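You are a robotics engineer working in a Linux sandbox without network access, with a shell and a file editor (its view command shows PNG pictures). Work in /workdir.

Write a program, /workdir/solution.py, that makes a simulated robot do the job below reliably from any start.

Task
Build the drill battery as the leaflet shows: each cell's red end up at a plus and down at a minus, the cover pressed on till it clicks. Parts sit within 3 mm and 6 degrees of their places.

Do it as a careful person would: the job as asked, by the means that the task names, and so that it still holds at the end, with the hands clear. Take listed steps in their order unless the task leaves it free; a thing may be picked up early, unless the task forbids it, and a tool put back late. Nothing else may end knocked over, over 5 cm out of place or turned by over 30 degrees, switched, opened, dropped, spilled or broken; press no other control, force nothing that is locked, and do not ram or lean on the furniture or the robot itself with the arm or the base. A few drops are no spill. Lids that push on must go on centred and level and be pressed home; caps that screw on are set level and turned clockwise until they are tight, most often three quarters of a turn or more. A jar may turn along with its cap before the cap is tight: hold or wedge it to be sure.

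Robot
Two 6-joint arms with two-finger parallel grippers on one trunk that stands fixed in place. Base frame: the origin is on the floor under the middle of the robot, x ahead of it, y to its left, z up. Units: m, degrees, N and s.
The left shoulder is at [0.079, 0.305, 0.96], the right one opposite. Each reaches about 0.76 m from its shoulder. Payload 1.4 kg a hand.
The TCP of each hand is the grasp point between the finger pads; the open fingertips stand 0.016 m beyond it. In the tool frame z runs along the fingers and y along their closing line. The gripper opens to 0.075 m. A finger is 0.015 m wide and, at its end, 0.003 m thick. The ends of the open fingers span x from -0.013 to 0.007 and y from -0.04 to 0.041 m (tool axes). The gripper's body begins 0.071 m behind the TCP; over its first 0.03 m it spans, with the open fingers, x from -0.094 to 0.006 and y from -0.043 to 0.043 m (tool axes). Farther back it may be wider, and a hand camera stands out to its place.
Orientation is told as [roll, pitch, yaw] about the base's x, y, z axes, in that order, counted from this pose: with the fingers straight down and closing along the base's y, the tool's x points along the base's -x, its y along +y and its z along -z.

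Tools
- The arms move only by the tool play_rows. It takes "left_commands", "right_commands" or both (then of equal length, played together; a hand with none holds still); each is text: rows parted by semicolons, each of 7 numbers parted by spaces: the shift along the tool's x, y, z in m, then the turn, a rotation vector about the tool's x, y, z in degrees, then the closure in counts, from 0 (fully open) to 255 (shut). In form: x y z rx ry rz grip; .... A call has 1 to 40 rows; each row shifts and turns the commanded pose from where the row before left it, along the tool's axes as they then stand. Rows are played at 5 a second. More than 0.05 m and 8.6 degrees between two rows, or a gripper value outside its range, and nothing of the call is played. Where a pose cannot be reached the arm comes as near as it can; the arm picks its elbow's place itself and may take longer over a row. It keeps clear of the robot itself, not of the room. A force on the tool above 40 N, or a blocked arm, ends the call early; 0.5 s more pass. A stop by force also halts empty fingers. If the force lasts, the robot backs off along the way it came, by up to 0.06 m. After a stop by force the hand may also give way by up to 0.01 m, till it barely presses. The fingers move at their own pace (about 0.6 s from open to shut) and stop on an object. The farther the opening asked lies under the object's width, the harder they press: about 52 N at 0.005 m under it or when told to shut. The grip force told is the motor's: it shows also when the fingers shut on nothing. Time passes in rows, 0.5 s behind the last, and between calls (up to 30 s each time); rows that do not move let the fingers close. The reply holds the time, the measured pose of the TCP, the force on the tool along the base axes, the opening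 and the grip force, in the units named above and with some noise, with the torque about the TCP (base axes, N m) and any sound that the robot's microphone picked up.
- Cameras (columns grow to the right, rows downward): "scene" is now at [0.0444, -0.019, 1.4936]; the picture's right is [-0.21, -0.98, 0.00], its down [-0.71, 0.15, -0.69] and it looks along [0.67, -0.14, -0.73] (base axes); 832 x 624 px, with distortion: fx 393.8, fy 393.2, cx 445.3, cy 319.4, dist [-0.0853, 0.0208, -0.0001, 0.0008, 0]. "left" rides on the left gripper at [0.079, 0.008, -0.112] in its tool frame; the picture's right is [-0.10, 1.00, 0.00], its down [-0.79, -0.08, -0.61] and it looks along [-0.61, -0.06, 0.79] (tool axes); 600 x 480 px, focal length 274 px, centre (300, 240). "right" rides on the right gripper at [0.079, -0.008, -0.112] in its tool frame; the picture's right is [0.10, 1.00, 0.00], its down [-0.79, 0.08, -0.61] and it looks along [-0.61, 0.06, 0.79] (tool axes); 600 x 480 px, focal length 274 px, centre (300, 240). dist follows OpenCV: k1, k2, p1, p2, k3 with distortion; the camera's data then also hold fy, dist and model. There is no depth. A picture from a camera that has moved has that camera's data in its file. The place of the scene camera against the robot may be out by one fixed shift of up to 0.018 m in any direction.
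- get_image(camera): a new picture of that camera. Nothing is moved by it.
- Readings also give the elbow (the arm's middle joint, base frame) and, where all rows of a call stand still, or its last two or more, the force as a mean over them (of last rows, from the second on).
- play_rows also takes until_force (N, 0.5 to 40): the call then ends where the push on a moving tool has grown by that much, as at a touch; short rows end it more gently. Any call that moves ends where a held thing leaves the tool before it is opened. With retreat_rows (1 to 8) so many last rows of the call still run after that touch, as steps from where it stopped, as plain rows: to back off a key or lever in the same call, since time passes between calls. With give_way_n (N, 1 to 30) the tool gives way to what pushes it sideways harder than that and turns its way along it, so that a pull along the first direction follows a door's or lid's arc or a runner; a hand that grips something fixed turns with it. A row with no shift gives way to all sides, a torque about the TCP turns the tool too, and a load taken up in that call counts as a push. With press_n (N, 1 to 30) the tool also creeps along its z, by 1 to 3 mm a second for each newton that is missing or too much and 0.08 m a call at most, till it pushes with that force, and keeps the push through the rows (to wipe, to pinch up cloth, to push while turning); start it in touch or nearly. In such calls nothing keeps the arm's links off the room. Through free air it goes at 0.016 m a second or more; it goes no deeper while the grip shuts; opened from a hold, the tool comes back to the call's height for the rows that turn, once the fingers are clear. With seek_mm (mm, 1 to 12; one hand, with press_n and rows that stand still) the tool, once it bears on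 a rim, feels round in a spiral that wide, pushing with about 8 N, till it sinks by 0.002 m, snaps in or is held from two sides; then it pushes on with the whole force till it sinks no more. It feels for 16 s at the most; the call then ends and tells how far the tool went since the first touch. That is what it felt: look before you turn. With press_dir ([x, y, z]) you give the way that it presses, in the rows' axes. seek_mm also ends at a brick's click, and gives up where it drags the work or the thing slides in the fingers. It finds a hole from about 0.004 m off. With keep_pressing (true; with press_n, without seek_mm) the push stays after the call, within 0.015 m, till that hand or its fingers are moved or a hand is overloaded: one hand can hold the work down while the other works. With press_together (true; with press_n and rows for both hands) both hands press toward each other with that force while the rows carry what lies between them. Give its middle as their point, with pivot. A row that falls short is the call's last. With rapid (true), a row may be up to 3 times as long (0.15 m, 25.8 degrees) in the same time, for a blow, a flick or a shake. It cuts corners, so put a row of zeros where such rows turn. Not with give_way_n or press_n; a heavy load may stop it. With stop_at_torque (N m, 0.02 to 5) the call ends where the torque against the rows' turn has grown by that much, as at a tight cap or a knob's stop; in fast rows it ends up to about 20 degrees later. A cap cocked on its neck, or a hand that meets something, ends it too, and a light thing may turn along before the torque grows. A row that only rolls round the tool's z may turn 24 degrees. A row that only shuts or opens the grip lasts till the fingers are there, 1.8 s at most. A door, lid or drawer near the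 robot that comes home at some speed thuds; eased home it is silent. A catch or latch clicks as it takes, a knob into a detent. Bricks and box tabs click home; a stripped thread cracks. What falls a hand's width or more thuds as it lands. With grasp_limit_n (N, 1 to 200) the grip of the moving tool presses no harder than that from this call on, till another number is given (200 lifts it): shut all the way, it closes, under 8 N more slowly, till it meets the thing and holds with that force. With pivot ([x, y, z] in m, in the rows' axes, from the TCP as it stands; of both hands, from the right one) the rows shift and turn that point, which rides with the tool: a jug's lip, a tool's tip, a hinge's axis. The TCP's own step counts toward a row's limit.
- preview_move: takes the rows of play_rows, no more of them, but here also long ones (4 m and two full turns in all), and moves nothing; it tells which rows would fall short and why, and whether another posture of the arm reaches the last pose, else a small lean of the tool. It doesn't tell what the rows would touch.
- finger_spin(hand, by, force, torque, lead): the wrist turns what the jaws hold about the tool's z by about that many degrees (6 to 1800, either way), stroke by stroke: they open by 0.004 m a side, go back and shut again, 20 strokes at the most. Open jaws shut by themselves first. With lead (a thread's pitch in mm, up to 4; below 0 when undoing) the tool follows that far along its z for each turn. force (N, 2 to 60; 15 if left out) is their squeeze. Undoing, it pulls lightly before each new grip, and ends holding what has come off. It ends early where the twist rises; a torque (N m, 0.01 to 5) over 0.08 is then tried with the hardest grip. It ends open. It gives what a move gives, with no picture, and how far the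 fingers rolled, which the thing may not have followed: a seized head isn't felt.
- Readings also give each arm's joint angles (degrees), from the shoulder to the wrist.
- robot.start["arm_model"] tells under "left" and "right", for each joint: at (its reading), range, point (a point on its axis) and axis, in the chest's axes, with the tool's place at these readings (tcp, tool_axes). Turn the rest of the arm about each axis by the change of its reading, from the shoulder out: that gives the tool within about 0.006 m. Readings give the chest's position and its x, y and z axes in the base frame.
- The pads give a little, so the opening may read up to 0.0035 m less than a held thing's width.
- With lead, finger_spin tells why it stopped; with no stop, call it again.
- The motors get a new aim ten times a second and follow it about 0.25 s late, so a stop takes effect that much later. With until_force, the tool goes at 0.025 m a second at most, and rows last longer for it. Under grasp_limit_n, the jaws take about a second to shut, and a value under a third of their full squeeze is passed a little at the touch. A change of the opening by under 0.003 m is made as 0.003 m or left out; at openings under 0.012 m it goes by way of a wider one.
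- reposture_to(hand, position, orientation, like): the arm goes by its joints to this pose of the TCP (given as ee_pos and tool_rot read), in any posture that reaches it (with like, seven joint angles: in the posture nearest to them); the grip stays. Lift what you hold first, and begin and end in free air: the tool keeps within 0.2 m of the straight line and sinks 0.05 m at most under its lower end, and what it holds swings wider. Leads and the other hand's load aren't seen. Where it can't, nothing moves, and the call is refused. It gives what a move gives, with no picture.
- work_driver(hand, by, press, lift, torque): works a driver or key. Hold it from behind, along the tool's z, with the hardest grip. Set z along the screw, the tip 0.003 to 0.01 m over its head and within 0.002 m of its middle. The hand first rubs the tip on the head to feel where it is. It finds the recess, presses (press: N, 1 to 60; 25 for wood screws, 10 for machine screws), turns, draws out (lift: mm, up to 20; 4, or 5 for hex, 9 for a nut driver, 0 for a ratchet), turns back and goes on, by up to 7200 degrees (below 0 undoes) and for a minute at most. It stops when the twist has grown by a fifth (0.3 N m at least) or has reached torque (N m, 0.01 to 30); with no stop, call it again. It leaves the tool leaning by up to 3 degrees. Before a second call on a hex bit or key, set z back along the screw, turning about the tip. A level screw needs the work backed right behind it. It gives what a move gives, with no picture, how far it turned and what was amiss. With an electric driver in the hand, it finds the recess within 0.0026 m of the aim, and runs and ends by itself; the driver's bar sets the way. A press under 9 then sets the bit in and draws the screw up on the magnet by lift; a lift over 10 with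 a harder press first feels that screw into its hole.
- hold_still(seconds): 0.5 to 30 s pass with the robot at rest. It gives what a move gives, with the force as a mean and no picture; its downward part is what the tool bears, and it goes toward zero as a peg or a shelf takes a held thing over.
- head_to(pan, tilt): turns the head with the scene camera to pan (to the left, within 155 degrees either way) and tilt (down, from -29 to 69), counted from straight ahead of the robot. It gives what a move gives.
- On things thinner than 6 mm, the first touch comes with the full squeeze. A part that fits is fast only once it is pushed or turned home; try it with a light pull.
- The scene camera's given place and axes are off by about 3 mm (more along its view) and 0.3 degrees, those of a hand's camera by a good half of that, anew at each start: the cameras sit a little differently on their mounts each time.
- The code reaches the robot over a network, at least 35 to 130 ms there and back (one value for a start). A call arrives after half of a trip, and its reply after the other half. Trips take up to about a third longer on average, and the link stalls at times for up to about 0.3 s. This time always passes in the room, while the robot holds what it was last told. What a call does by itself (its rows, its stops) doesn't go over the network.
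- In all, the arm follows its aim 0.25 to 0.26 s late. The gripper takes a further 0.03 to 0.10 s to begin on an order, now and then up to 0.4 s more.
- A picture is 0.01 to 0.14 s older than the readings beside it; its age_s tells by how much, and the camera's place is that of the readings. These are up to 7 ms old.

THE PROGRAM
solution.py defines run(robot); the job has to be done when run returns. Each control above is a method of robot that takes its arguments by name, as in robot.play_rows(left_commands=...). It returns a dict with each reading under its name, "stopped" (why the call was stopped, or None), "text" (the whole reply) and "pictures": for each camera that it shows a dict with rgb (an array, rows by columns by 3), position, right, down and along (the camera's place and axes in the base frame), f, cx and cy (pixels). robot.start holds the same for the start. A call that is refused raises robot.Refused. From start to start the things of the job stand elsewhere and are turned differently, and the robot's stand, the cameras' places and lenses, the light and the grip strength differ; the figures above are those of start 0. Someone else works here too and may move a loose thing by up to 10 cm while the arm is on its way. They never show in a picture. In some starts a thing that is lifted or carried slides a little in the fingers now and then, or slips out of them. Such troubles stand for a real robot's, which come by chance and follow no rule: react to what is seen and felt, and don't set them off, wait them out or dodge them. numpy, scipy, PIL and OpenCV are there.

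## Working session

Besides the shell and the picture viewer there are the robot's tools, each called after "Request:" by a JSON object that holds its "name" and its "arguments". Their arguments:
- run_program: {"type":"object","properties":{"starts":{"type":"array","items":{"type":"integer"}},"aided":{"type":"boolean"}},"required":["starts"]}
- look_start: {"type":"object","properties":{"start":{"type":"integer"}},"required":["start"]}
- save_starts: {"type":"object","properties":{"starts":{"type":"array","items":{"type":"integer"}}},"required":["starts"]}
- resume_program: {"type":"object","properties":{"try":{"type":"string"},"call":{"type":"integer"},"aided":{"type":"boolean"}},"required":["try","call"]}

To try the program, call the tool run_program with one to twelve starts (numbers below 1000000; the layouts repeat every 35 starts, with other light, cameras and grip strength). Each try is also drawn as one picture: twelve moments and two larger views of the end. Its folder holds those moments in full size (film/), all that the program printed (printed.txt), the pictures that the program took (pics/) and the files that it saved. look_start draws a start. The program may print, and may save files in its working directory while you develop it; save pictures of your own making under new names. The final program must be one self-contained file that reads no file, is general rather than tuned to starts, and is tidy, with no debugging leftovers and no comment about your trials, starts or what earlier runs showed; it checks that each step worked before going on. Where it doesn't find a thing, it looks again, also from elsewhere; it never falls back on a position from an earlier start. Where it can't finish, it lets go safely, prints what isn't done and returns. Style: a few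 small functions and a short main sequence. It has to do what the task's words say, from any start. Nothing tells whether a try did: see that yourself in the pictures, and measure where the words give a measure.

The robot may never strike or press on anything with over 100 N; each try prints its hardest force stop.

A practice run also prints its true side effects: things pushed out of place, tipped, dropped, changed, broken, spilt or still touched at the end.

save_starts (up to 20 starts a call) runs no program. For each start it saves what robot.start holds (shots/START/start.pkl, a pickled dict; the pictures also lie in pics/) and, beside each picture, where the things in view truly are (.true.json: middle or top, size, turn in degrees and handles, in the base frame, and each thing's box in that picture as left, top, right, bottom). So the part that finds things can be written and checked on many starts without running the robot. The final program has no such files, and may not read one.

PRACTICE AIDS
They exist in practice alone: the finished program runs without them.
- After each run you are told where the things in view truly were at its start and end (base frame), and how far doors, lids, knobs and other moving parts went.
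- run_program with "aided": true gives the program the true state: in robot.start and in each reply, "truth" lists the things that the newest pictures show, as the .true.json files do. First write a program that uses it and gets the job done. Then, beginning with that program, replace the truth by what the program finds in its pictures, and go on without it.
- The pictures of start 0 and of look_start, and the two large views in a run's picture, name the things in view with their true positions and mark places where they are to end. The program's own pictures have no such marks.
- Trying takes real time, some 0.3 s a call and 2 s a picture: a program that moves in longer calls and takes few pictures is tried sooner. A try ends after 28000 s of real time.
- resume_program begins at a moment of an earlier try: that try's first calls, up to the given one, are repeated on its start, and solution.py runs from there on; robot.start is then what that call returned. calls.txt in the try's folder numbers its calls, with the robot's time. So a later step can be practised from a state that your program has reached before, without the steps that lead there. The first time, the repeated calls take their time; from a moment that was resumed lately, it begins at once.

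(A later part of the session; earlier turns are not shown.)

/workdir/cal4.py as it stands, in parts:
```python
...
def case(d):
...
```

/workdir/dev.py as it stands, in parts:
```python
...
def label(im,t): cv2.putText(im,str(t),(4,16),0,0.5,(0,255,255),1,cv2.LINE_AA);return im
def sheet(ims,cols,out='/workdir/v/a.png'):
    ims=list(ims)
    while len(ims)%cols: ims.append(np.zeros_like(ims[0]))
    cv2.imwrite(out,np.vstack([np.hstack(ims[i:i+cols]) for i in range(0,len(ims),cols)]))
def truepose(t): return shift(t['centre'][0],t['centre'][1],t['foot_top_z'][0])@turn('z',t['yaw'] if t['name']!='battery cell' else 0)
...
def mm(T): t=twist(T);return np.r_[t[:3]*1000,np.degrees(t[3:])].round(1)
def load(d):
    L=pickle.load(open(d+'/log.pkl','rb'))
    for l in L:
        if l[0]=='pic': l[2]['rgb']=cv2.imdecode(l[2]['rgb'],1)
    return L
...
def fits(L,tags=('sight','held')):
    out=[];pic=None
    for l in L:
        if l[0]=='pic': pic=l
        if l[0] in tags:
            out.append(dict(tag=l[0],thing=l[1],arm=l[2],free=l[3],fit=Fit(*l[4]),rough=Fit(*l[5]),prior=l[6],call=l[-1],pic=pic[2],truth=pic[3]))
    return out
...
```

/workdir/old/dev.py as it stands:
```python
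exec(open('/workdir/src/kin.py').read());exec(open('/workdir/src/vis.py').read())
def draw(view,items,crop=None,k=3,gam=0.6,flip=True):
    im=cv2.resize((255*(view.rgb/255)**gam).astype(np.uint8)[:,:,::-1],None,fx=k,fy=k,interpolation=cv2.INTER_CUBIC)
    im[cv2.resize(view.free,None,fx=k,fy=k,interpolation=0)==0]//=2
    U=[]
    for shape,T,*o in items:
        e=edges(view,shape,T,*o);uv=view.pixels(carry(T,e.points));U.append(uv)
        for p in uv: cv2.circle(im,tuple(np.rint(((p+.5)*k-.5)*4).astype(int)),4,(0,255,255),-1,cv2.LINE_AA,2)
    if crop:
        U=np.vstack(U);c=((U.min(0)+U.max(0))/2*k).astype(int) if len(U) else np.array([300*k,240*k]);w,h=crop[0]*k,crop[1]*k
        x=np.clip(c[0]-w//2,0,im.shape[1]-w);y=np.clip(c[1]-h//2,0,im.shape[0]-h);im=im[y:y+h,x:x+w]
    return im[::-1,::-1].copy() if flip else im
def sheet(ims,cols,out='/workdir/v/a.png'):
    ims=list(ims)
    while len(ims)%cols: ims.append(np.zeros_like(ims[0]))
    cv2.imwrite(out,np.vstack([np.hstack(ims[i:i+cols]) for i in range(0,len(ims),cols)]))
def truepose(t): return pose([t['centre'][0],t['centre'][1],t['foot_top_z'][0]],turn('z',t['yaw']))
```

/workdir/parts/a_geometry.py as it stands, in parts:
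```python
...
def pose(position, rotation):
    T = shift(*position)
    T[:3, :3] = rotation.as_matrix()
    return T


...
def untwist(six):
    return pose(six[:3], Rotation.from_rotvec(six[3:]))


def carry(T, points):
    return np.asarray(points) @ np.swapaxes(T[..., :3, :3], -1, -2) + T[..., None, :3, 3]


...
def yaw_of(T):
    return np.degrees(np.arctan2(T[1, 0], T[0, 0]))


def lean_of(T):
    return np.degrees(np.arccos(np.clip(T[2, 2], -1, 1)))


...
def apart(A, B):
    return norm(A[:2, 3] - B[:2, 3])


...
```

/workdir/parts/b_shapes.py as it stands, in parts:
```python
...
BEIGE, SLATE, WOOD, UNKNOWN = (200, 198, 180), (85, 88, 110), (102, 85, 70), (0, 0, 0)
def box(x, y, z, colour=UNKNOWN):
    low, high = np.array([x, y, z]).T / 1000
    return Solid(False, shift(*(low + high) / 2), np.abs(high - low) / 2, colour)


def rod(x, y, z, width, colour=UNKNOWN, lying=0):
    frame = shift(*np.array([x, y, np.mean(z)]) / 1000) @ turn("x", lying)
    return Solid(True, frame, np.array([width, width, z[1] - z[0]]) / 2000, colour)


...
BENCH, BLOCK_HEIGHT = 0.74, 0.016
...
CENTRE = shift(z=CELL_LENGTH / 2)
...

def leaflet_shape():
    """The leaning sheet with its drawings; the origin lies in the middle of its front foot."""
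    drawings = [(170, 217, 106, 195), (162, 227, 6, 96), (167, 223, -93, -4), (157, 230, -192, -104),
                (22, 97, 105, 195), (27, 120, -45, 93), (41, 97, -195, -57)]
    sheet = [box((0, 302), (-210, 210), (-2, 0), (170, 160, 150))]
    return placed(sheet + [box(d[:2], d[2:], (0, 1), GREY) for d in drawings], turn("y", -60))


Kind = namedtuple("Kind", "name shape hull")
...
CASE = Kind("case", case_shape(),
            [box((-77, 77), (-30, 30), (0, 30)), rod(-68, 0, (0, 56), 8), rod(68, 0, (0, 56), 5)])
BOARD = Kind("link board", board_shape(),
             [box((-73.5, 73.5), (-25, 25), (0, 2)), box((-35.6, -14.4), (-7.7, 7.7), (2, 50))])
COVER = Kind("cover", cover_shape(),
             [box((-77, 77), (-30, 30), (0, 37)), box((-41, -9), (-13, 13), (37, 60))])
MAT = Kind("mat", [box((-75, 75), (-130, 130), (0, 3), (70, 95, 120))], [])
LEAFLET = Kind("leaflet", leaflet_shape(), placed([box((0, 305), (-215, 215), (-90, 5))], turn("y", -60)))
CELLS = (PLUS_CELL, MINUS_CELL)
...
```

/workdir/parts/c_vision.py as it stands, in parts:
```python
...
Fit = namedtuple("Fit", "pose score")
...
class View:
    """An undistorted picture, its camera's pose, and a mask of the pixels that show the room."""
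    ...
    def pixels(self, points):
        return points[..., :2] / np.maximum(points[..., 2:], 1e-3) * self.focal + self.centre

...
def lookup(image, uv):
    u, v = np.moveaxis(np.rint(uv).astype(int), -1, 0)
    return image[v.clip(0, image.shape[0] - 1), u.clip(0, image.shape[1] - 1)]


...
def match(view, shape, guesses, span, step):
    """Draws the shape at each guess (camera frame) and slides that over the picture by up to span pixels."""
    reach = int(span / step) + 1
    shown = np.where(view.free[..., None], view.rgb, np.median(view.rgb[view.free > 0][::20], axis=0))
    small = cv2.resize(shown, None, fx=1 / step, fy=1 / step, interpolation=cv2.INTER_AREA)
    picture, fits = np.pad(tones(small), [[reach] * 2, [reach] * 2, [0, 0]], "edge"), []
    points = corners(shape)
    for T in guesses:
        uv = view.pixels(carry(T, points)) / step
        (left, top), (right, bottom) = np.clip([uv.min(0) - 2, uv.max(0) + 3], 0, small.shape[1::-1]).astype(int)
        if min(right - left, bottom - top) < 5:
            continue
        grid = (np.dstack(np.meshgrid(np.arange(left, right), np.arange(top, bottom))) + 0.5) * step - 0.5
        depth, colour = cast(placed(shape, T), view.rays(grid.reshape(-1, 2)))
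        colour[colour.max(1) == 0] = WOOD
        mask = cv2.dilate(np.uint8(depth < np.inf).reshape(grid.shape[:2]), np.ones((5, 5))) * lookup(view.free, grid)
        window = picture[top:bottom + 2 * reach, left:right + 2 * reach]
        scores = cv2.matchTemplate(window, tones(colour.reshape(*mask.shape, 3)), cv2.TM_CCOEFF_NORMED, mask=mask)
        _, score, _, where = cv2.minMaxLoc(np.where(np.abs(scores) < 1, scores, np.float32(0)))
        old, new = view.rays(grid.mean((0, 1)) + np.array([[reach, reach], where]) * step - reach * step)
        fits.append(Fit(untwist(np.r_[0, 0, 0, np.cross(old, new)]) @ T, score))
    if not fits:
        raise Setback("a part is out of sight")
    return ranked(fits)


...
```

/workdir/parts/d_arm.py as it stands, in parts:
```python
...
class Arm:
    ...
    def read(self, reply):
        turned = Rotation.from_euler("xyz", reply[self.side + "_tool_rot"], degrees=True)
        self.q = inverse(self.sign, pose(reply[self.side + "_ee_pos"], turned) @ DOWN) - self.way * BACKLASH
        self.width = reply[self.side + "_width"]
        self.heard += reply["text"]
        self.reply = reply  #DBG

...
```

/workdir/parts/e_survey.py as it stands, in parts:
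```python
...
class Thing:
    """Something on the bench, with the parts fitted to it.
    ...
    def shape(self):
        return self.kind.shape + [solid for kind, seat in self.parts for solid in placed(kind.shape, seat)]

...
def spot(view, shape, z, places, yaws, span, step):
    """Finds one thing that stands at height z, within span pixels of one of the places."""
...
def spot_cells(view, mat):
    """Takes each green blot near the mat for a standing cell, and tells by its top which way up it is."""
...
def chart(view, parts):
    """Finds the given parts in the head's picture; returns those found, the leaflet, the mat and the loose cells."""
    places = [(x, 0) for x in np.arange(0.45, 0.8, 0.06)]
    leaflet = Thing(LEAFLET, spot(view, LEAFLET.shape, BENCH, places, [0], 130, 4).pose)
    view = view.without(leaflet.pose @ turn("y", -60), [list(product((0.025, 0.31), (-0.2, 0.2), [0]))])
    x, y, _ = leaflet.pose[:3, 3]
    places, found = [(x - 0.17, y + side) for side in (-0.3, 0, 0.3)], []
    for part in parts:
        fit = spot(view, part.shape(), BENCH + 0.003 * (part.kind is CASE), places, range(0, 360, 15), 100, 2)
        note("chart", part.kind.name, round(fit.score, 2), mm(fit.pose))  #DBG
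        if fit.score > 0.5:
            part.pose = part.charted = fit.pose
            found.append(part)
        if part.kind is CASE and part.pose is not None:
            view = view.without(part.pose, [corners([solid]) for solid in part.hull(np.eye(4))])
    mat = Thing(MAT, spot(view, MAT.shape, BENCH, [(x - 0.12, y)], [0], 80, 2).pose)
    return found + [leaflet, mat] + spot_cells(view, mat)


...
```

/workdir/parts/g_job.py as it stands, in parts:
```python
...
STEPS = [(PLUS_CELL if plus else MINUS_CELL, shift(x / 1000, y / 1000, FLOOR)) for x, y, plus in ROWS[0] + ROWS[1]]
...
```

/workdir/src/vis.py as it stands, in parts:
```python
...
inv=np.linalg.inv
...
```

View /workdir/v/a.png

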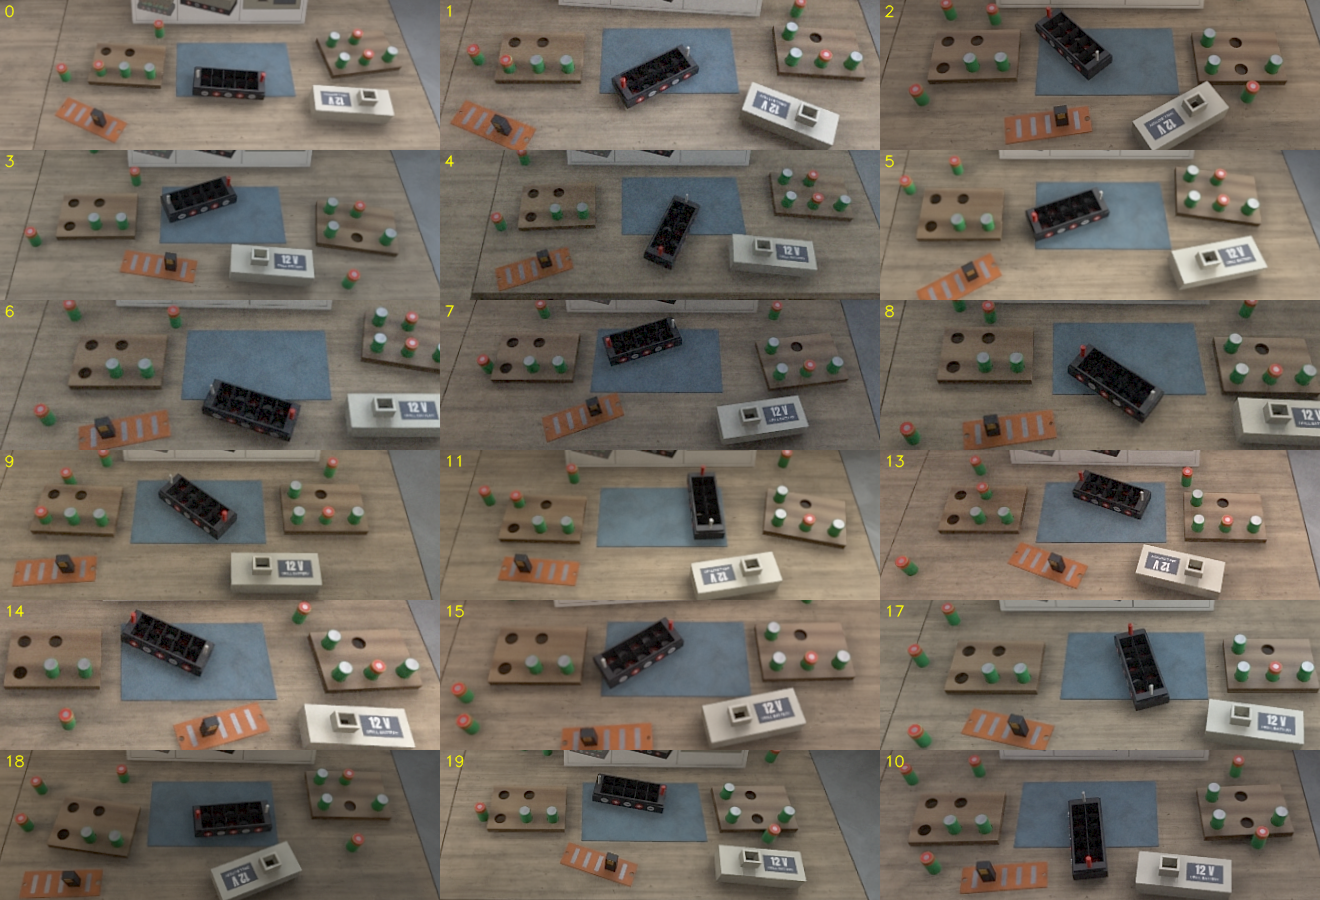

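```bash
cd /workdir && cat > t44.py <<'E'
from dev import *
from multiprocessing import Pool
H=pickle.load(open('v/heads.pkl','rb'))
def one(h):
    r,c,p,T=h;v=View(p);t0=time.time()
    places=[(x,0) for x in np.arange(0.45,0.8,0.06)]
    f=spot(v,LEAFLET.shape,BENCH,places,[0],130,4)
    x,y=f.pose[:2,3]
    m=spot(v,MAT.shape,BENCH,[(x-0.12,y)],[0],80,2)
    return int(r.split('start')[1]),r,c,f.score,mm(f.pose)[[0,1,5]],m.score,mm(m.pose)[[0,1,5]],np.degrees(np.arctan2(p['along'][1],p['along'][0])),time.time()-t0
with Pool(2) as P: R=P.map(one,H)
for k in sorted(set(x[0] for x in R)):
    G=[x for x in R if x[0]==k];L=np.median([x[4] for x in G],0);M=np.median([x[6] for x in G],0)
    print(k,len(G),L,(M-L).round(1),'scores %.2f %.2f'%(min(x[3] for x in G),min(x[5] for x in G)))
    for x in G:
        if norm((x[4]-L)[:2])>12 or norm((x[6]-M)[:2])>12: print('    BAD',x[1:])
E
python t44.py
```

```text
0 4 [699.25 -79.65  -0.6 ] [-123.5  -31.1   -6.5] scores 0.58 0.14
1 6 [625.05 -42.8   -5.  ] [-109.3  -23.3   -1.7] scores 0.56 0.14
    BAD ('016_start1', 192, 0.5607221722602844, array([627.6, -42.3,  -5.1]), 0.16484008729457855, array([ 514.6, -101.2,   -8.1]), np.float64(-0.052193817958879084), 0.7239611148834229)
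2 4 [644.8   0.1   0. ] [-128.6  -11.4    2.4] scores 0.54 0.17
3 29 [694.9 -58.3   0.3] [-129.4   -0.6   -0.4] scores 0.40 0.11
    BAD ('008_start3', 6, 0.5982703566551208, array([698. , -58.1,   0.2]), 0.15205687284469604, array([ 562.8, -189.7,   -2.1]), np.float64(0.09834969658621885), 0.664736270904541)
    BAD ('016_start3', 26, 0.5520507097244263, array([694.3, -58.4,   0.4]), 0.1661202609539032, array([553.1,  50. ,  10. ]), np.float64(-15.074015239048505), 0.6312921047210693)
    BAD ('016_start3', 107, 0.5384201407432556, array([691.5, -60.6,   0.3]), 0.1811296045780182, array([566.5,  48.2,  -2.1]), np.float64(14.918237333857974), 0.6649558544158936)
    BAD ('016_start3', 113, 0.5547215342521667, array([696.8, -58.3,   0.2]), 0.16362549364566803, array([553.5,  49.8,  10.1]), np.float64(-0.03916320614493996), 0.6672337055206299)
    BAD ('016_start3', 119, 0.5821817517280579, array([696.2, -57.7,   0.2]), 0.1541198194026947, array([565.5,  -1.1,  -0.9]), np.float64(-0.05123928120081512), 0.5604887008666992)
    BAD ('016_start3', 131, 0.539520263671875, array([691.6, -60.5,   0.3]), 0.18347011506557465, array([567.8,  52.8,  -1.9]), np.float64(15.049102005769782), 0.6385111808776855)
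    BAD ('016_start3', 137, 0.5556963086128235, array([696.8, -58.3,   0.2]), 0.14893129467964172, array([566.4,  -0.7,  -0.8]), np.float64(0.0), 0.6416096687316895)
    BAD ('016_start3', 143, 0.5502722263336182, array([690.4, -57.5,   0.2]), 0.153449147939682, array([565.1,  -1.2,   2.1]), np.float64(0.0), 0.5623416900634766)
    BAD ('018_start3', 19, 0.4039961099624634, array([860.3,  66.4,   4.1]), 0.16013558208942413, array([565.5, -67.4,   0.7]), np.float64(-14.995560704788186), 0.6439988613128662)
    BAD ('018_start3', 478, 0.5402697324752808, array([691.6, -60.6,   0.3]), 0.1438780426979065, array([565.9,  19.9,  -0.1]), np.float64(14.969213992681016), 0.6212353706359863)
    BAD ('018_start3', 519, 0.5647121071815491, array([696.9, -58.3,   0.2]), 0.12734460830688477, array([569. ,  22.6,  -2.9]), np.float64(0.052301016521397244), 0.6222805976867676)
    BAD ('018_start3', 531, 0.5456397533416748, array([696.4, -57.6,   0.2]), 0.10834310203790665, array([ 428.1, -199.8,   -3.6]), np.float64(0.05135869860834735), 0.5656998157501221)
    BAD ('018_start3', 576, 0.5417255163192749, array([691.6, -60.3,   0.3]), 0.1508391797542572, array([565.5,  11.3,  -0.4]), np.float64(15.07195076778636), 0.6288211345672607)
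    BAD ('018_start3', 589, 0.5520514845848083, array([696.9, -58.3,   0.2]), 0.15024492144584656, array([566.4,  14.1,  -0.3]), np.float64(0.07829069986810956), 0.6341195106506348)
    BAD ('018_start3', 617, 0.5425657033920288, array([690.3, -57.7,   0.2]), 0.13974282145500183, array([564.9,  13.7,   2.6]), np.float64(0.08193884941402008), 0.540325403213501)
    BAD ('018_start3', 798, 0.5707569122314453, array([694.9, -58.4,   0.3]), 0.1586502343416214, array([564.2,  49.9,   1.1]), np.float64(0.14317407151599015), 0.6256406307220459)
    BAD ('018_start3', 818, 0.5492755174636841, array([696.2, -57.7,   0.2]), 0.15391521155834198, array([562.8,  33.3,   0.4]), np.float64(0.0), 0.552912712097168)
4 5 [623.  -71.7  -0.4] [-101.8  -47.2    1.9] scores 0.53 0.17
    BAD ('016_start4', 226, 0.5352499485015869, array([625.7, -73.7,   1.9]), 0.23050731420516968, array([ 521.6, -215.1,    1.5]), np.float64(14.947022728483807), 0.702725887298584)
5 3 [ 540.6 -109.7    0.4] [-130.1   -2.8   -0.6] scores 0.57 0.15
6 4 [639.65  59.75  -1.5 ] [-116.6  -67.4   -6.8] scores 0.59 0.11
7 4 [576.15  26.95  -1.5 ] [-124.6    1.6    4.5] scores 0.54 0.15
8 5 [617.2 -72.9  -0.9] [-98.7 -47.8  -6.6] scores 0.55 0.16
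    BAD ('014_start8', 24, 0.5504741668701172, array([617.2, -72.9,  -0.9]), 0.15961095690727234, array([ 503.6, -112.4,    1.7]), np.float64(0.04107223634331844), 0.6803770065307617)
9 9 [620.5 -18.7  -0.8] [-120.    46.2   -0.6] scores 0.53 0.15
10 40 [682.3  46.   -0.7] [-108.    26.5    1.6] scores 0.50 0.13
    BAD ('016_start10', 4, 0.5248876810073853, array([679.6,  46.6,  -0.9]), 0.20813842117786407, array([552.7,  72.9,   1. ]), np.float64(0.040940171319715085), 0.7148654460906982)
    BAD ('016_start10', 605, 0.5324628353118896, array([682.2,  46.5,  -0.7]), 0.13086998462677002, array([622.7,  71.9,   0.7]), np.float64(0.07179918486439799), 0.6799423694610596)
    BAD ('016_start10', 629, 0.5384410619735718, array([682.2,  46.5,  -0.7]), 0.1292806714773178, array([622.7,  71.9,   0.7]), np.float64(0.0922306510854466), 0.6400465965270996)
    BAD ('017_start10', 4, 0.5245605707168579, array([679.6,  46.6,  -0.9]), 0.2080090194940567, array([552.7,  72.9,   1. ]), np.float64(0.040940171319715085), 0.6587998867034912)
11 5 [692.1 -17.3  -0.8] [-133.    61.1    0.2] scores 0.56 0.16
    BAD ('016_start11', 26, 0.5620385408401489, array([692.1, -17.6,  -0.7]), 0.1600421965122223, array([558.5, -19.5,  -0.1]), np.float64(-15.067795390818905), 0.7011256217956543)
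    BAD ('016_start11', 526, 0.5556454062461853, array([688.5, -17.1,  -0.9]), 0.21388302743434906, array([558.5, -18.6,  -0.1]), np.float64(15.020338128189811), 0.6813299655914307)
13 4 [632.7   95.7   -1.15] [-120.    -2.9    1. ] scores 0.54 0.13
14 2 [ 537.9  -166.6    -1.25] [-124.9   41.     2.5] scores 0.55 0.12
15 2 [518.9   12.8    2.35] [-119.   -26.5   -3.2] scores 0.57 0.14
17 29 [682.6 102.4  -1.1] [-128.2  -75.2    1.8] scores 0.55 0.13
    BAD ('009_start17', 4, 0.5671987533569336, array([682.6, 102.6,  -1.1]), 0.16140806674957275, array([553.6,  41.1,   0.8]), np.float64(0.020517735743575505), 0.70204758644104)
    BAD ('009_start17', 6, 0.6555027961730957, array([689. , 102. ,  -1.3]), 0.14925310015678406, array([555.8,  40. ,   0.7]), np.float64(0.028120625723961352), 0.7234013080596924)
    BAD ('015_start17', 4, 0.5627874732017517, array([682.7, 102.6,  -1.1]), 0.16279201209545135, array([553.6,  41.1,   0.8]), np.float64(-0.0408890417743316), 0.677448034286499)
    BAD ('015_start17', 23, 0.5873220562934875, array([681.2, 105.6,  -0.7]), 0.17116427421569824, array([554.2,  45.3,   0.9]), np.float64(-29.975706562641864), 1.02256441116333)
    BAD ('015_start17', 40, 0.587289035320282, array([681.3, 105.7,  -0.8]), 0.1727200746536255, array([554.3,  45.3,   0.9]), np.float64(-29.97897017264226), 1.0386793613433838)
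    BAD ('016_start17', 4, 0.5689572095870972, array([682.7, 102.7,  -1.1]), 0.1609049290418625, array([553.6,  41.1,   0.8]), np.float64(-0.020499383566480837), 0.7032732963562012)
    BAD ('016_start17', 28, 0.5583781599998474, array([679.9,  93.7,   1.4]), 0.15003015100955963, array([555.2, -58.7,   0.6]), np.float64(14.98302687392673), 0.6875505447387695)
    BAD ('016_start17', 39, 0.61829674243927, array([688.1, 102.4,  -1.2]), 0.14331230521202087, array([554.9, -56. ,   0.1]), np.float64(0.06558579955126419), 0.7355287075042725)
    BAD ('016_start17', 83, 0.5664340853691101, array([682.6, 102.6,  -1.1]), 0.1522238403558731, array([555.9, -54.7,   0.3]), np.float64(0.06141024391535191), 0.6965763568878174)
    BAD ('016_start17', 89, 0.5549124479293823, array([679.6, 101.5,  -1. ]), 0.14402347803115845, array([553.8,  39.2,   0.8]), np.float64(-15.013089791922972), 0.8428299427032471)
    BAD ('016_start17', 115, 0.5598630905151367, array([680.1,  93.6,   1.4]), 0.15110740065574646, array([555.3, -58.8,   0.6]), np.float64(14.924811923603752), 0.713463306427002)
    BAD ('016_start17', 117, 0.6222338676452637, array([683.6, 102.4,  -1.1]), 0.14247442781925201, array([554.5, -55.8,   0.1]), np.float64(-0.07816608999577311), 0.7631268501281738)
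    BAD ('016_start17', 119, 0.5673364400863647, array([682.8, 102.7,  -1.1]), 0.14560985565185547, array([553.5, -54.5,   0.3]), np.float64(-0.08204151115777956), 0.6969277858734131)
    BAD ('016_start17', 186, 0.5617429614067078, array([680. ,  93.7,   1.4]), 0.15445436537265778, array([555.1, -17.3,   2. ]), np.float64(14.920631977570181), 0.6991534233093262)
    BAD ('016_start17', 188, 0.6225954294204712, array([688.1, 102.6,  -1.2]), 0.14211271703243256, array([554.6, -14.3,   1.6]), np.float64(-0.02612070916055233), 0.7555868625640869)
    BAD ('016_start17', 190, 0.5631983280181885, array([682.7, 102.7,  -1.1]), 0.14890612661838531, array([555.8, -10.5,   1.9]), np.float64(-0.03077660197090446), 0.7013227939605713)
    BAD ('016_start17', 247, 0.5592312812805176, array([680. ,  93.7,   1.4]), 0.15374504029750824, array([555.9, -11.7,   2.2]), np.float64(14.924828564829038), 0.700782060623169)
    BAD ('016_start17', 249, 0.6149061322212219, array([688. , 102.6,  -1.2]), 0.14547474682331085, array([554.6, -10.7,   1.8]), np.float64(0.0), 0.7096080780029297)
    BAD ('016_start17', 251, 0.5652623176574707, array([682.7, 102.6,  -1.1]), 0.15011125802993774, array([555.8, -10.6,   1.9]), np.float64(0.0), 0.651979923248291)
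    BAD ('016_start17', 310, 0.5604289174079895, array([680. ,  93.8,   1.4]), 0.1522601693868637, array([554.4,  -6.4,  -0.6]), np.float64(14.894813746412646), 0.6729252338409424)
    BAD ('017_start17', 4, 0.562647819519043, array([682.7, 102.6,  -1.1]), 0.16288310289382935, array([553.6,  41.1,   0.8]), np.float64(-0.0408890417743316), 0.683868408203125)
    BAD ('018_start17', 4, 0.5656513571739197, array([682.7, 102.7,  -1.1]), 0.16102923452854156, array([553.6,  41.1,   0.8]), np.float64(-0.06141024391535191), 0.676811695098877)
    BAD ('018_start17', 34, 0.5567243695259094, array([679.9,  93.7,   1.4]), 0.15123528242111206, array([555.3, -58.7,   0.6]), np.float64(15.019018913281267), 0.6772854328155518)
18 12 [536.85 -39.5   -2.1 ] [-123.1   17.     2.6] scores 0.53 0.12
    BAD ('016_start18', 500, 0.5378194451332092, array([533.9, -39.4,  -1.9]), 0.18579626083374023, array([ 415.1, -160.5,    2.4]), np.float64(-14.963161980022035), 0.6493909358978271)
    BAD ('016_start18', 566, 0.5303226709365845, array([533.2, -46.5,  -0.1]), 0.1517634391784668, array([464.1, -16. ,  -4.8]), np.float64(15.010475529198557), 0.7141001224517822)
19 2 [ 623.  -146.6   -1.4] [-127.7   36.1    5.6] scores 0.53 0.15
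```

```bash
cd /workdir && cat > t44.py <<'E'
from dev import *
from multiprocessing import Pool
H=pickle.load(open('v/heads.pkl','rb'));seen=set();G=[]
for h in H:
    if h[0].startswith(('008','009','016_start10')) and h[0] not in seen: seen.add(h[0]);G.append(h)
def one(h):
    r,c,p,T=h;v=View(p);t0=time.time()
    things=chart(v,[Thing(CASE)])
    L,M=[[t for t in things if t.kind is k][0].pose for k in (LEAFLET,MAT)]
    return r,mm(L)[[0,1,5]],(mm(M)-mm(L))[[0,1,5]].round(1),time.time()-t0
with Pool(2) as P:
    for x in P.map(one,G): print(*x)
E
python t44.py
```

```text
008_start0 [701.7 -80.9  -0.6] [-134.3  -29.3   -0.6] 3.187561273574829
008_start1 [624.5 -44.6  -2.4] [-120.   -15.8    1.9] 4.0307252407073975
008_start2 [639.9  -0.    0. ] [-122.3  -11.4   -0.4] 4.1347434520721436
008_start3 [690.4 -57.7   0.2] [-125.4   -4.1   -0.4] 3.5326404571533203
008_start4 [623.  -71.7  -0.8] [-101.7  -45.     2.4] 3.5779104232788086
008_start5 [ 539.5 -108.7   -0.3] [-129.    -3.4    0.1] 3.9586658477783203
008_start6 [639.3  57.2  -0.4] [-126.7  -62.9   -1.8] 4.293251991271973
008_start7 [576.1  25.6  -1.5] [-117.6    8.4    1.8] 3.6067352294921875
008_start8 [617.8 -73.1  -0.6] [-113.8  -46.7   -1. ] 4.8483240604400635
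008_start9 [620.1 -16.5  -0.8] [-120.    43.9   -0.7] 3.9559361934661865
009_start11 [690.  -17.3  -0.8] [-133.     4.3    0.9] 3.322035074234009
009_start13 [632.7  94.9  -1.1] [-120.     0.     1.1] 3.486948013305664
009_start14 [ 537.5 -166.6   -1.1] [-125.9   41.2    2.3] 4.55114221572876
009_start15 [519.6  14.8   1.2] [-120.   -27.4   -2. ] 4.579509496688843
009_start17 [682.6 102.6  -1.1] [-129.   -61.6    1.9] 4.109821319580078
009_start18 [537.3 -39.5  -2.3] [-124.8   17.     2.8] 3.6163489818573
009_start19 [ 623.5 -147.4   -1.2] [-117.5   36.8   -0.5] 3.3856441974639893
016_start10 [679.6  46.6  -0.9] [-126.9   26.3    1.9] 3.8294458389282227
```

```bash
cd /workdir && python - <<'E'
import re
def sub(f,a,b):
    s=open(f).read();assert a in s,(f,a);open(f,'w').write(s.replace(a,b))
sub('parts/b_shapes.py','''MAT = Kind("mat", [box((-75, 75), (-130, 130), (0, 3), (70, 95, 120))], [])
''','''MAT = Kind("mat", [box((-75, 75), (-130, 130), (0, 3), (70, 95, 120)), box((-100, 100), (-150, 150), (-1, 0), WOOD)], [])
BLOCK = Kind("cell block", block_shape(), [box((-55, 55), (-80, 80), (0, 14))])
''')
sub('parts/b_shapes.py','''def leaflet_shape():''','''def block_shape():
    holes = [(-27, -55), (-27, 0), (-27, 55), (27, 0), (27, 55)]
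    return [box((-55, 55), (-80, 80), (0, 16), (100, 76, 58))] + [rod(x, y, (16, 16.1), 25, (50, 38, 30)) for x, y in holes]


def leaflet_shape():''')
sub('parts/c_vision.py','''        mask = cv2.dilate(np.uint8(depth < np.inf).reshape(grid.shape[:2]), np.ones((5, 5))) * lookup(view.free, grid)
''','''        covered = cv2.dilate(np.uint8(depth < np.inf).reshape(grid.shape[:2]), np.ones((5, 5)))
        mask = covered * lookup(view.free, grid)
''')
sub('parts/c_vision.py','''        fits.append(Fit(untwist(np.r_[0, 0, 0, np.cross(old, new)]) @ T, score))''',
'''        score *= min(1, 2 * mask.sum() / (covered.sum() + 1))
        fits.append(Fit(untwist(np.r_[0, 0, 0, np.cross(old, new)]) @ T, score))''')
sub('parts/e_survey.py','''    places = [(x, 0) for x in np.arange(0.45, 0.8, 0.06)]
    leaflet = Thing(LEAFLET, spot(view, LEAFLET.shape, BENCH, places, [0], 130, 4).pose)''',
'''    places = product(np.arange(0.45, 0.8, 0.06), (-0.14, 0, 0.14))
    leaflet = Thing(LEAFLET, spot(view, LEAFLET.shape, BENCH, places, [0], 60, 4).pose)''')
sub('parts/e_survey.py','''    mat = Thing(MAT, spot(view, MAT.shape, BENCH, [(x - 0.12, y)], [0], 80, 2).pose)
    return found + [leaflet, mat] + spot_cells(view, mat)''','''    mat = Thing(MAT, spot(view, MAT.shape, BENCH, [(x - 0.125, y)], [0], 50, 2).pose)
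    x, y, _ = mat.pose[:3, 3]
    blocks = [Thing(BLOCK, spot(view, BLOCK.shape, BENCH, [(x, y + side)], (-15, 0, 15), 40, 2).pose) for side in (-0.26, 0.26)]
    return found + [leaflet, mat] + blocks + spot_cells(view, mat)''')
E
cat > t44.py <<'E'
from dev import *
from multiprocessing import Pool
H=pickle.load(open('v/heads.pkl','rb'));seen=set();G=[]
for h in H:
    if h[0].startswith(('008','009','016_start10')) and h[0] not in seen: seen.add(h[0]);G.append(h)
def one(h):
    r,c,p,T=h;v=View(p);t0=time.time()
    things=chart(v,[Thing(CASE)])
    L,M=[[t for t in things if t.kind is k][0].pose for k in (LEAFLET,MAT)]
    B=[t.pose for t in things if t.kind is BLOCK]
    im=cv2.resize((255*(v.rgb/255)**0.6).astype(np.uint8)[:,:,::-1],None,fx=1,fy=1).copy()
    for T,(a,b,z) in [(M,(75,130,3))]+[(x,(55,80,16)) for x in B]:
        uv=v.pixels(carry(inv(v.pose)@T,np.array([(a,b,z),(a,-b,z),(-a,-b,z),(-a,b,z)])/1000))
        cv2.polylines(im,[np.rint(uv*4).astype(np.int32)],True,(0,255,255),1,cv2.LINE_AA,2)
    u,w=v.pixels(carry(inv(v.pose),[M[:3,3]]))[0].astype(int);im=np.pad(im,((100,100),(250,250),(0,0)))
    print(r,mm(L)[[0,1,5]],(mm(M)-mm(L))[[0,1,5]].round(1),[(mm(b)-mm(M))[[0,1,5]].round().tolist() for b in B],'%.1f'%(time.time()-t0))
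    return label(im[w+100-70:w+100+80,u+250-250:u+250+250].copy(),r)
with Pool(2) as P: sheet(P.map(one,G),3)
E
python t44.py
```

```text
008_start3 [690.4 -57.7   0.2] [-125.    -2.2   -0.3] [[-42.0, -277.0, -10.0], [-13.0, 263.0, 0.0]] 3.8
008_start4 [624.7 -72.5  -0.7] [-104.1  -45.1    2.3] [[16.0, -284.0, -8.0], [-10.0, 268.0, 2.0]] 3.9
008_start5 [ 541.4 -111.6   -0. ] [-129.5    2.4    0. ] [[34.0, -238.0, -8.0], [-7.0, 275.0, -2.0]] 4.2
008_start6 [639.3  56.   -0.2] [-127.3  -62.7   -2. ] [[41.0, -282.0, -10.0], [-2.0, 249.0, 2.0]] 4.8
008_start7 [578.4  24.3   1.4] [-120.2    8.4   -1.1] [[-10.0, -292.0, 8.0], [0.0, 248.0, -1.0]] 4.1
008_start8 [618.5 -75.2  -0.9] [-116.7  -44.9   -0.6] [[-25.0, -237.0, -1.0], [0.0, 246.0, 1.0]] 5.5
009_start18 [537.3 -39.5  -2.3] [-125.1   16.9    2.8] [[36.0, -286.0, -0.0], [-36.0, 238.0, -10.0]] 4.0
009_start19 [ 623.4 -147.5   -1.2] [-117.3   38.5   -0.4] [[-3.0, -240.0, 2.0], [0.0, 245.0, 1.0]] 3.8
016_start10 [679.4  46.   -0.9] [-125.1   26.4    1.9] [[-5.0, -291.0, 1.0], [-18.0, 238.0, -1.0]] 4.5
008_start0 [700.4 -79.4  -0.6] [-133.5  -31.9   -0.6] [[35.0, -291.0, 10.0], [3.0, 244.0, -2.0]] 3.5
008_start1 [624.5 -44.6  -2.4] [-118.   -14.     1.9] [[12.0, -294.0, -3.0], [-2.0, 246.0, 0.0]] 4.5
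008_start2 [642.    0.7   0. ] [-122.7   -9.5   -0.3] [[0.0, -249.0, 1.0], [2.0, 245.0, -0.0]] 4.6
008_start9 [620.1 -16.5  -0.8] [-118.    43.9    2.3] [[-2.0, -244.0, -1.0], [-5.0, 237.0, -5.0]] 4.5
009_start11 [690.  -17.3  -0.8] [-130.2    2.2    0.9] [[-10.0, -298.0, -14.0], [-15.0, 239.0, -4.0]] 4.0
009_start13 [632.7  94.9  -1.1] [-120.    -1.7    1. ] [[-20.0, -250.0, -3.0], [-3.0, 247.0, -0.0]] 4.2
009_start14 [ 539.1 -168.4   -0.1] [-127.    42.5    1.4] [[-4.0, -290.0, 1.0], [-2.0, 248.0, -2.0]] 5.1
009_start15 [518.4  11.4   3.7] [-116.9  -21.9   -4.4] [[6.0, -230.0, 2.0], [-2.0, 245.0, 0.0]] 5.1
009_start17 [682.6 102.6  -1.1] [-127.2  -59.3    2. ] [[-9.0, -248.0, -1.0], [-11.0, 249.0, -1.0]] 4.6
```

View /workdir/v/a.png

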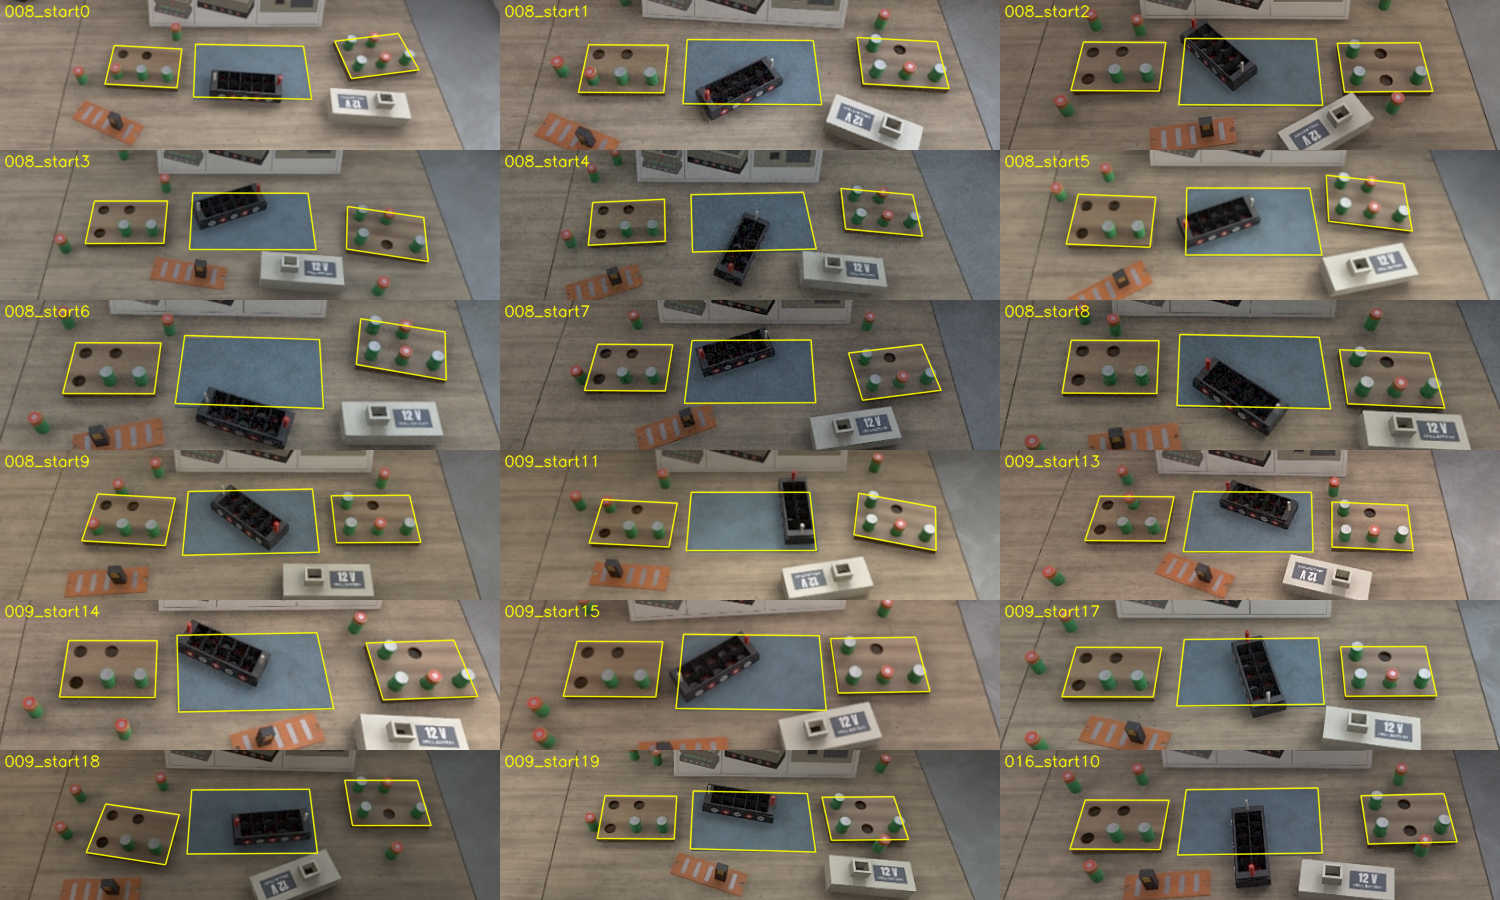

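```bash
cd /workdir && cat > t45.py <<'E'
from dev import *
H=pickle.load(open('v/heads.pkl','rb'))
G=[h for n,h in enumerate(H) if h[0].startswith(('018','016_start3','016_start18','016_start9')) or n%4==0]
R=[]
for r,c,p,T in G:
    v=View(p);case=Thing(CASE);tc=[t for t in T if t['name']=='battery case']
    tr={t['name']:t for t in T}
    if not tc: continue
    C=truepose(tc[0])
    for kind,seat in STEPS[:10]:
        if any(t['name']=='battery cell' and norm(np.array(t['centre'])-(C@seat@CENTRE)[:3,3])<0.005 for t in T): case.parts.append((kind,seat))
    parts=[case]+[Thing(k) for k,n in((BOARD,'link board'),(COVER,'battery cover')) if n in tr and tr[n]['centre'][2]<0.78]
    things=chart(v,parts);msg=''
    for t,n in zip(parts,[{'case':'battery case','cover':'battery cover'}.get(t.kind.name,t.kind.name) for t in parts]):
        if t not in things: msg+=' MISS '+n
        elif apart(t.pose,truepose(tr[n]))>0.025 or abs(yaw_of(inv(t.pose)@truepose(tr[n])))>8: msg+=' BAD %s %s'%(n,mm(inv(t.pose)@truepose(tr[n])))
    R.append((int(r.split('start')[1]),r,c,np.array([t.pose[:2,3] for t in things if t.kind in(LEAFLET,MAT,BLOCK)])*1000))
    if msg: print(r,c,msg,flush=True)
for k in sorted(set(x[0] for x in R)):
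    G=[x for x in R if x[0]==k];M=np.median([x[3] for x in G],0)
    for x in G:
        if np.abs(x[3]-M).max()>13: print('ODD',x[1:3],(x[3]-M).round().tolist())
print(len(R),'done')
E
nohup python t45.py > v/t45.txt 2>&1 &
cat t36.py | head -40; cat t37.py | head -40
```

```text
from dev import *
np.set_printoptions(precision=1,suppress=True,linewidth=220)
N=[]
def note(*a): N.append(a)
import dev;dev.note=note
for r in sys.argv[1:]:
    F=fits(load(r));S=[]
    for i,f in enumerate(F):
        if 'cell' not in f['thing']['kind']: continue
        v=view_of(f);th=thing_of(f);N.clear()
        c=carry(f['thing']['pose'] if f['tag']=='sight' else v.pose@f['fit'].pose,[(0,0,.0215)])[0]
        tr=min([t for t in f['truth'] if t['name'].endswith('cell')]+[dict(centre=[9,9,9],tilt=0)],key=lambda t:norm(np.array(t['centre'])-c))
        g=F[i+1] if i+1<len(F) and F[i+1]['call']==f['call'] else None
        others=placed(thing_of(g).shape(),g['fit'].pose) if g else []
        if f['tag']=='sight': th.pose=v.pose@f['prior'];b=find_cell(v,th,40,others)
        else: b=find_held_cell(v,th,f['prior'],0.0004 if g else 0.01,others)
        lean=lean_of(inv(f['prior'])@b.pose);true=min(tr['tilt'],180-tr['tilt'])
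        S.append((f['tag']=='sight',b.score,len(N)))
        if lean>3 or true>3 or b.score<0.3: print(r[9:],f['call'],f['tag'],th.kind.name.split()[-1],'true',true,'lean %.0f'%lean,'%.2f'%b.score,*[x for n in N for x in n])
    S=np.array(S)
    for k in(0,1): print(r[9:],'sight' if k else 'held',(S[:,0]==k).sum(),(100*np.percentile(S[S[:,0]==k,1],[0,10,50,90])).round(),'general',S[S[:,0]==k,2].sum())
from dev import *
np.set_printoptions(precision=2,suppress=True,linewidth=220)
R=[]
for r in sys.argv[2:]:
    F=fits(load(r))
    for i,f in enumerate(F):
        if 'cell' not in f['thing']['kind'] or f['tag']!='held': continue
        v=view_of(f);th=thing_of(f);prior=f['prior']
        c=carry(v.pose@f['fit'].pose,[(0,0,.0215)])[0]
        tr=min([t for t in f['truth'] if t['name'].endswith('cell')]+[dict(centre=[9,9,9],tilt=0)],key=lambda t:norm(np.array(t['centre'])-c))
        g=F[i+1] if i+1<len(F) and F[i+1]['call']==f['call'] else None
        if not g or i%4>1: continue
        others=placed(thing_of(g).shape(),g['fit'].pose)
        shape,pads=th.kind.shape,shift(z=0.038)
        e=fit_cell(v,shape,prior,20,(0.0004,0.01,0.01,0.01,0.01,0.001),others)
        s=ranked(fit_cell(v,shape,prior@pads@turn('y',a)@inv(pads),8,(0.002,0.002,0.01,0.01,0.1,0.001),others) for a in(-18,-6,6,18))[0]
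        cs=[t for t in f['truth'] if t['name'].endswith('case')]
        if not cs: continue
        true=carry(inv(truepose(cs[0])),[tr['centre']])[0];out=unit((inv(g['fit'].pose))[:3,3]-true)*[-1,-1,0];out=unit(out)
        err=[(carry(inv(g['fit'].pose)@x.pose,[(0,0,.0215)])[0]-true)*1000 for x in(e,s)]
        R.append([min(tr['tilt'],180-tr['tilt']),e.score,s.score,mm(inv(prior)@s.pose)[4],lean_of(inv(g['fit'].pose)@e.pose),lean_of(inv(g['fit'].pose)@s.pose),err[0]@out,err[1]@out,err[0][2],err[1][2],th.kind is PLUS_CELL])
np.save(sys.argv[1],np.array(R))
```

```bash
cd /workdir && cat > lying.py <<'E'
from dev import *
out=[]
for r in sorted(glob.glob('runs/01[4568]_*')):
    try: F=fits(load(r))
    except Exception as e: print(r,e);continue
    for i,f in enumerate(F):
        if 'cell' not in f['thing']['kind'] or f['tag']!='sight' or not f['truth']: continue
        c=(f['thing']['pose']@CENTRE)[:3,3]
        cells=[t for t in f['truth'] if t['name'].endswith('cell')]
        if not cells: continue
        tr=min(cells,key=lambda t:norm(np.array(t['centre'])-c));d=norm(np.array(tr['centre'])-c)
        if 10<tr['tilt']<170 and d<0.06:
            f['true']=tr;f['run']=r[5:];out.append(f)
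            print(r[5:],f['call'],'true tilt',tr['tilt'],'z',tr['centre'][2],'prior lean %.0f'%lean_of(f['thing']['pose']),'d %.0f'%(d*1000),'%.2f'%f['fit'].score)
pickle.dump([{**f,'fit':tuple(f['fit']),'rough':0} for f in out],open('v/lying.pkl','wb'))
E
python lying.py | awk '{printf "%s | ", $0} NR%2==0{print ""}'
```

```text
016_start10 563 true tilt 106 z 0.767 prior lean 0 d 16 0.03 | 016_start10 575 true tilt 106 z 0.767 prior lean 0 d 14 0.17 | 
016_start10 587 true tilt 106 z 0.767 prior lean 0 d 16 0.12 | 016_start10 599 true tilt 106 z 0.767 prior lean 0 d 14 0.12 | 
016_start10 611 true tilt 106 z 0.767 prior lean 0 d 14 0.19 | 016_start10 623 true tilt 90 z 0.751 prior lean 0 d 18 0.18 | 
016_start10 635 true tilt 106 z 0.767 prior lean 0 d 14 0.04 | 016_start10 647 true tilt 90 z 0.751 prior lean 0 d 18 0.10 | 
016_start17 79 true tilt 158 z 0.769 prior lean 0 d 7 0.18 | 016_start17 85 true tilt 158 z 0.769 prior lean 0 d 8 0.24 | 
016_start17 91 true tilt 158 z 0.769 prior lean 0 d 8 0.46 | 016_start17 93 true tilt 158 z 0.769 prior lean 0 d 7 0.36 | 
016_start3 109 true tilt 90 z 0.767 prior lean 0 d 25 0.09 | 016_start3 115 true tilt 90 z 0.767 prior lean 0 d 24 0.04 | 
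016_start3 121 true tilt 90 z 0.767 prior lean 0 d 25 0.07 | 016_start3 127 true tilt 90 z 0.767 prior lean 0 d 26 0.09 | 
016_start3 133 true tilt 90 z 0.767 prior lean 0 d 25 0.05 | 016_start3 139 true tilt 90 z 0.767 prior lean 0 d 24 0.04 | 
016_start3 145 true tilt 90 z 0.767 prior lean 0 d 25 0.11 | 018_start3 175 true tilt 90 z 0.754 prior lean 0 d 23 0.76 | 
018_start3 399 true tilt 90 z 0.754 prior lean 0 d 23 0.75 | 018_start3 509 true tilt 90 z 0.754 prior lean 0 d 23 0.72 | 
018_start3 511 true tilt 90 z 0.754 prior lean 88 d 15 0.71 | 018_start3 513 true tilt 90 z 0.754 prior lean 88 d 15 0.57 | 
018_start3 515 true tilt 90 z 0.754 prior lean 89 d 12 0.22 | 018_start3 521 true tilt 90 z 0.754 prior lean 0 d 23 0.80 | 
018_start3 523 true tilt 90 z 0.754 prior lean 86 d 16 0.79 | 018_start3 525 true tilt 90 z 0.754 prior lean 88 d 16 0.87 | 
018_start3 527 true tilt 90 z 0.754 prior lean 89 d 14 0.01 | 018_start3 533 true tilt 90 z 0.754 prior lean 0 d 23 0.81 | 
018_start3 535 true tilt 90 z 0.754 prior lean 87 d 16 0.73 | 018_start3 537 true tilt 90 z 0.754 prior lean 89 d 14 0.91 | 
018_start3 554 true tilt 90 z 0.754 prior lean 90 d 14 0.74 | 018_start3 556 true tilt 90 z 0.754 prior lean 95 d 9 0.70 | 
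018_start3 565 true tilt 90 z 0.754 prior lean 180 d 10 0.61 | 018_start3 567 true tilt 90 z 0.754 prior lean 89 d 11 0.72 | 
018_start3 569 true tilt 90 z 0.754 prior lean 90 d 9 0.67 | 018_start3 578 true tilt 90 z 0.754 prior lean 180 d 11 0.56 | 
018_start3 580 true tilt 90 z 0.754 prior lean 90 d 9 0.71 | 018_start3 582 true tilt 90 z 0.754 prior lean 90 d 10 0.69 | 
018_start3 591 true tilt 90 z 0.754 prior lean 180 d 11 0.56 | 018_start3 593 true tilt 90 z 0.754 prior lean 90 d 9 0.47 | 
018_start3 595 true tilt 90 z 0.754 prior lean 90 d 7 0.62 | 018_start3 597 true tilt 90 z 0.754 prior lean 68 d 15 0.45 | 
018_start3 599 true tilt 90 z 0.754 prior lean 58 d 15 0.52 | 018_start3 601 true tilt 90 z 0.754 prior lean 90 d 6 0.44 | 
018_start3 603 true tilt 90 z 0.754 prior lean 90 d 7 0.62 | 018_start3 605 true tilt 90 z 0.754 prior lean 70 d 16 0.46 | 
018_start3 607 true tilt 90 z 0.754 prior lean 55 d 27 0.47 | 018_start3 609 true tilt 90 z 0.754 prior lean 90 d 7 0.45 | 
018_start3 611 true tilt 90 z 0.754 prior lean 90 d 7 0.63 | 018_start3 613 true tilt 90 z 0.754 prior lean 75 d 16 0.49 | 
018_start3 619 true tilt 90 z 0.754 prior lean 180 d 11 0.62 | 018_start3 621 true tilt 90 z 0.754 prior lean 89 d 12 0.50 | 
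018_start3 623 true tilt 90 z 0.754 prior lean 90 d 7 0.65 | 018_start3 625 true tilt 90 z 0.754 prior lean 67 d 17 0.48 | 
018_start3 627 true tilt 90 z 0.754 prior lean 63 d 16 0.57 | 018_start3 636 true tilt 90 z 0.754 prior lean 180 d 10 0.63 | 
018_start3 638 true tilt 90 z 0.754 prior lean 90 d 9 0.50 | 018_start3 640 true tilt 90 z 0.754 prior lean 90 d 7 0.47 | 
018_start3 655 true tilt 90 z 0.754 prior lean 90 d 8 0.68 | 018_start3 657 true tilt 90 z 0.754 prior lean 91 d 9 0.68 | 
018_start3 667 true tilt 90 z 0.754 prior lean 180 d 12 0.63 | 018_start3 671 true tilt 90 z 0.754 prior lean 94 d 6 0.53 | 
018_start3 673 true tilt 90 z 0.754 prior lean 91 d 11 0.43 | 018_start3 686 true tilt 90 z 0.754 prior lean 90 d 12 0.70 | 
018_start3 688 true tilt 90 z 0.754 prior lean 90 d 11 0.68 | 
```

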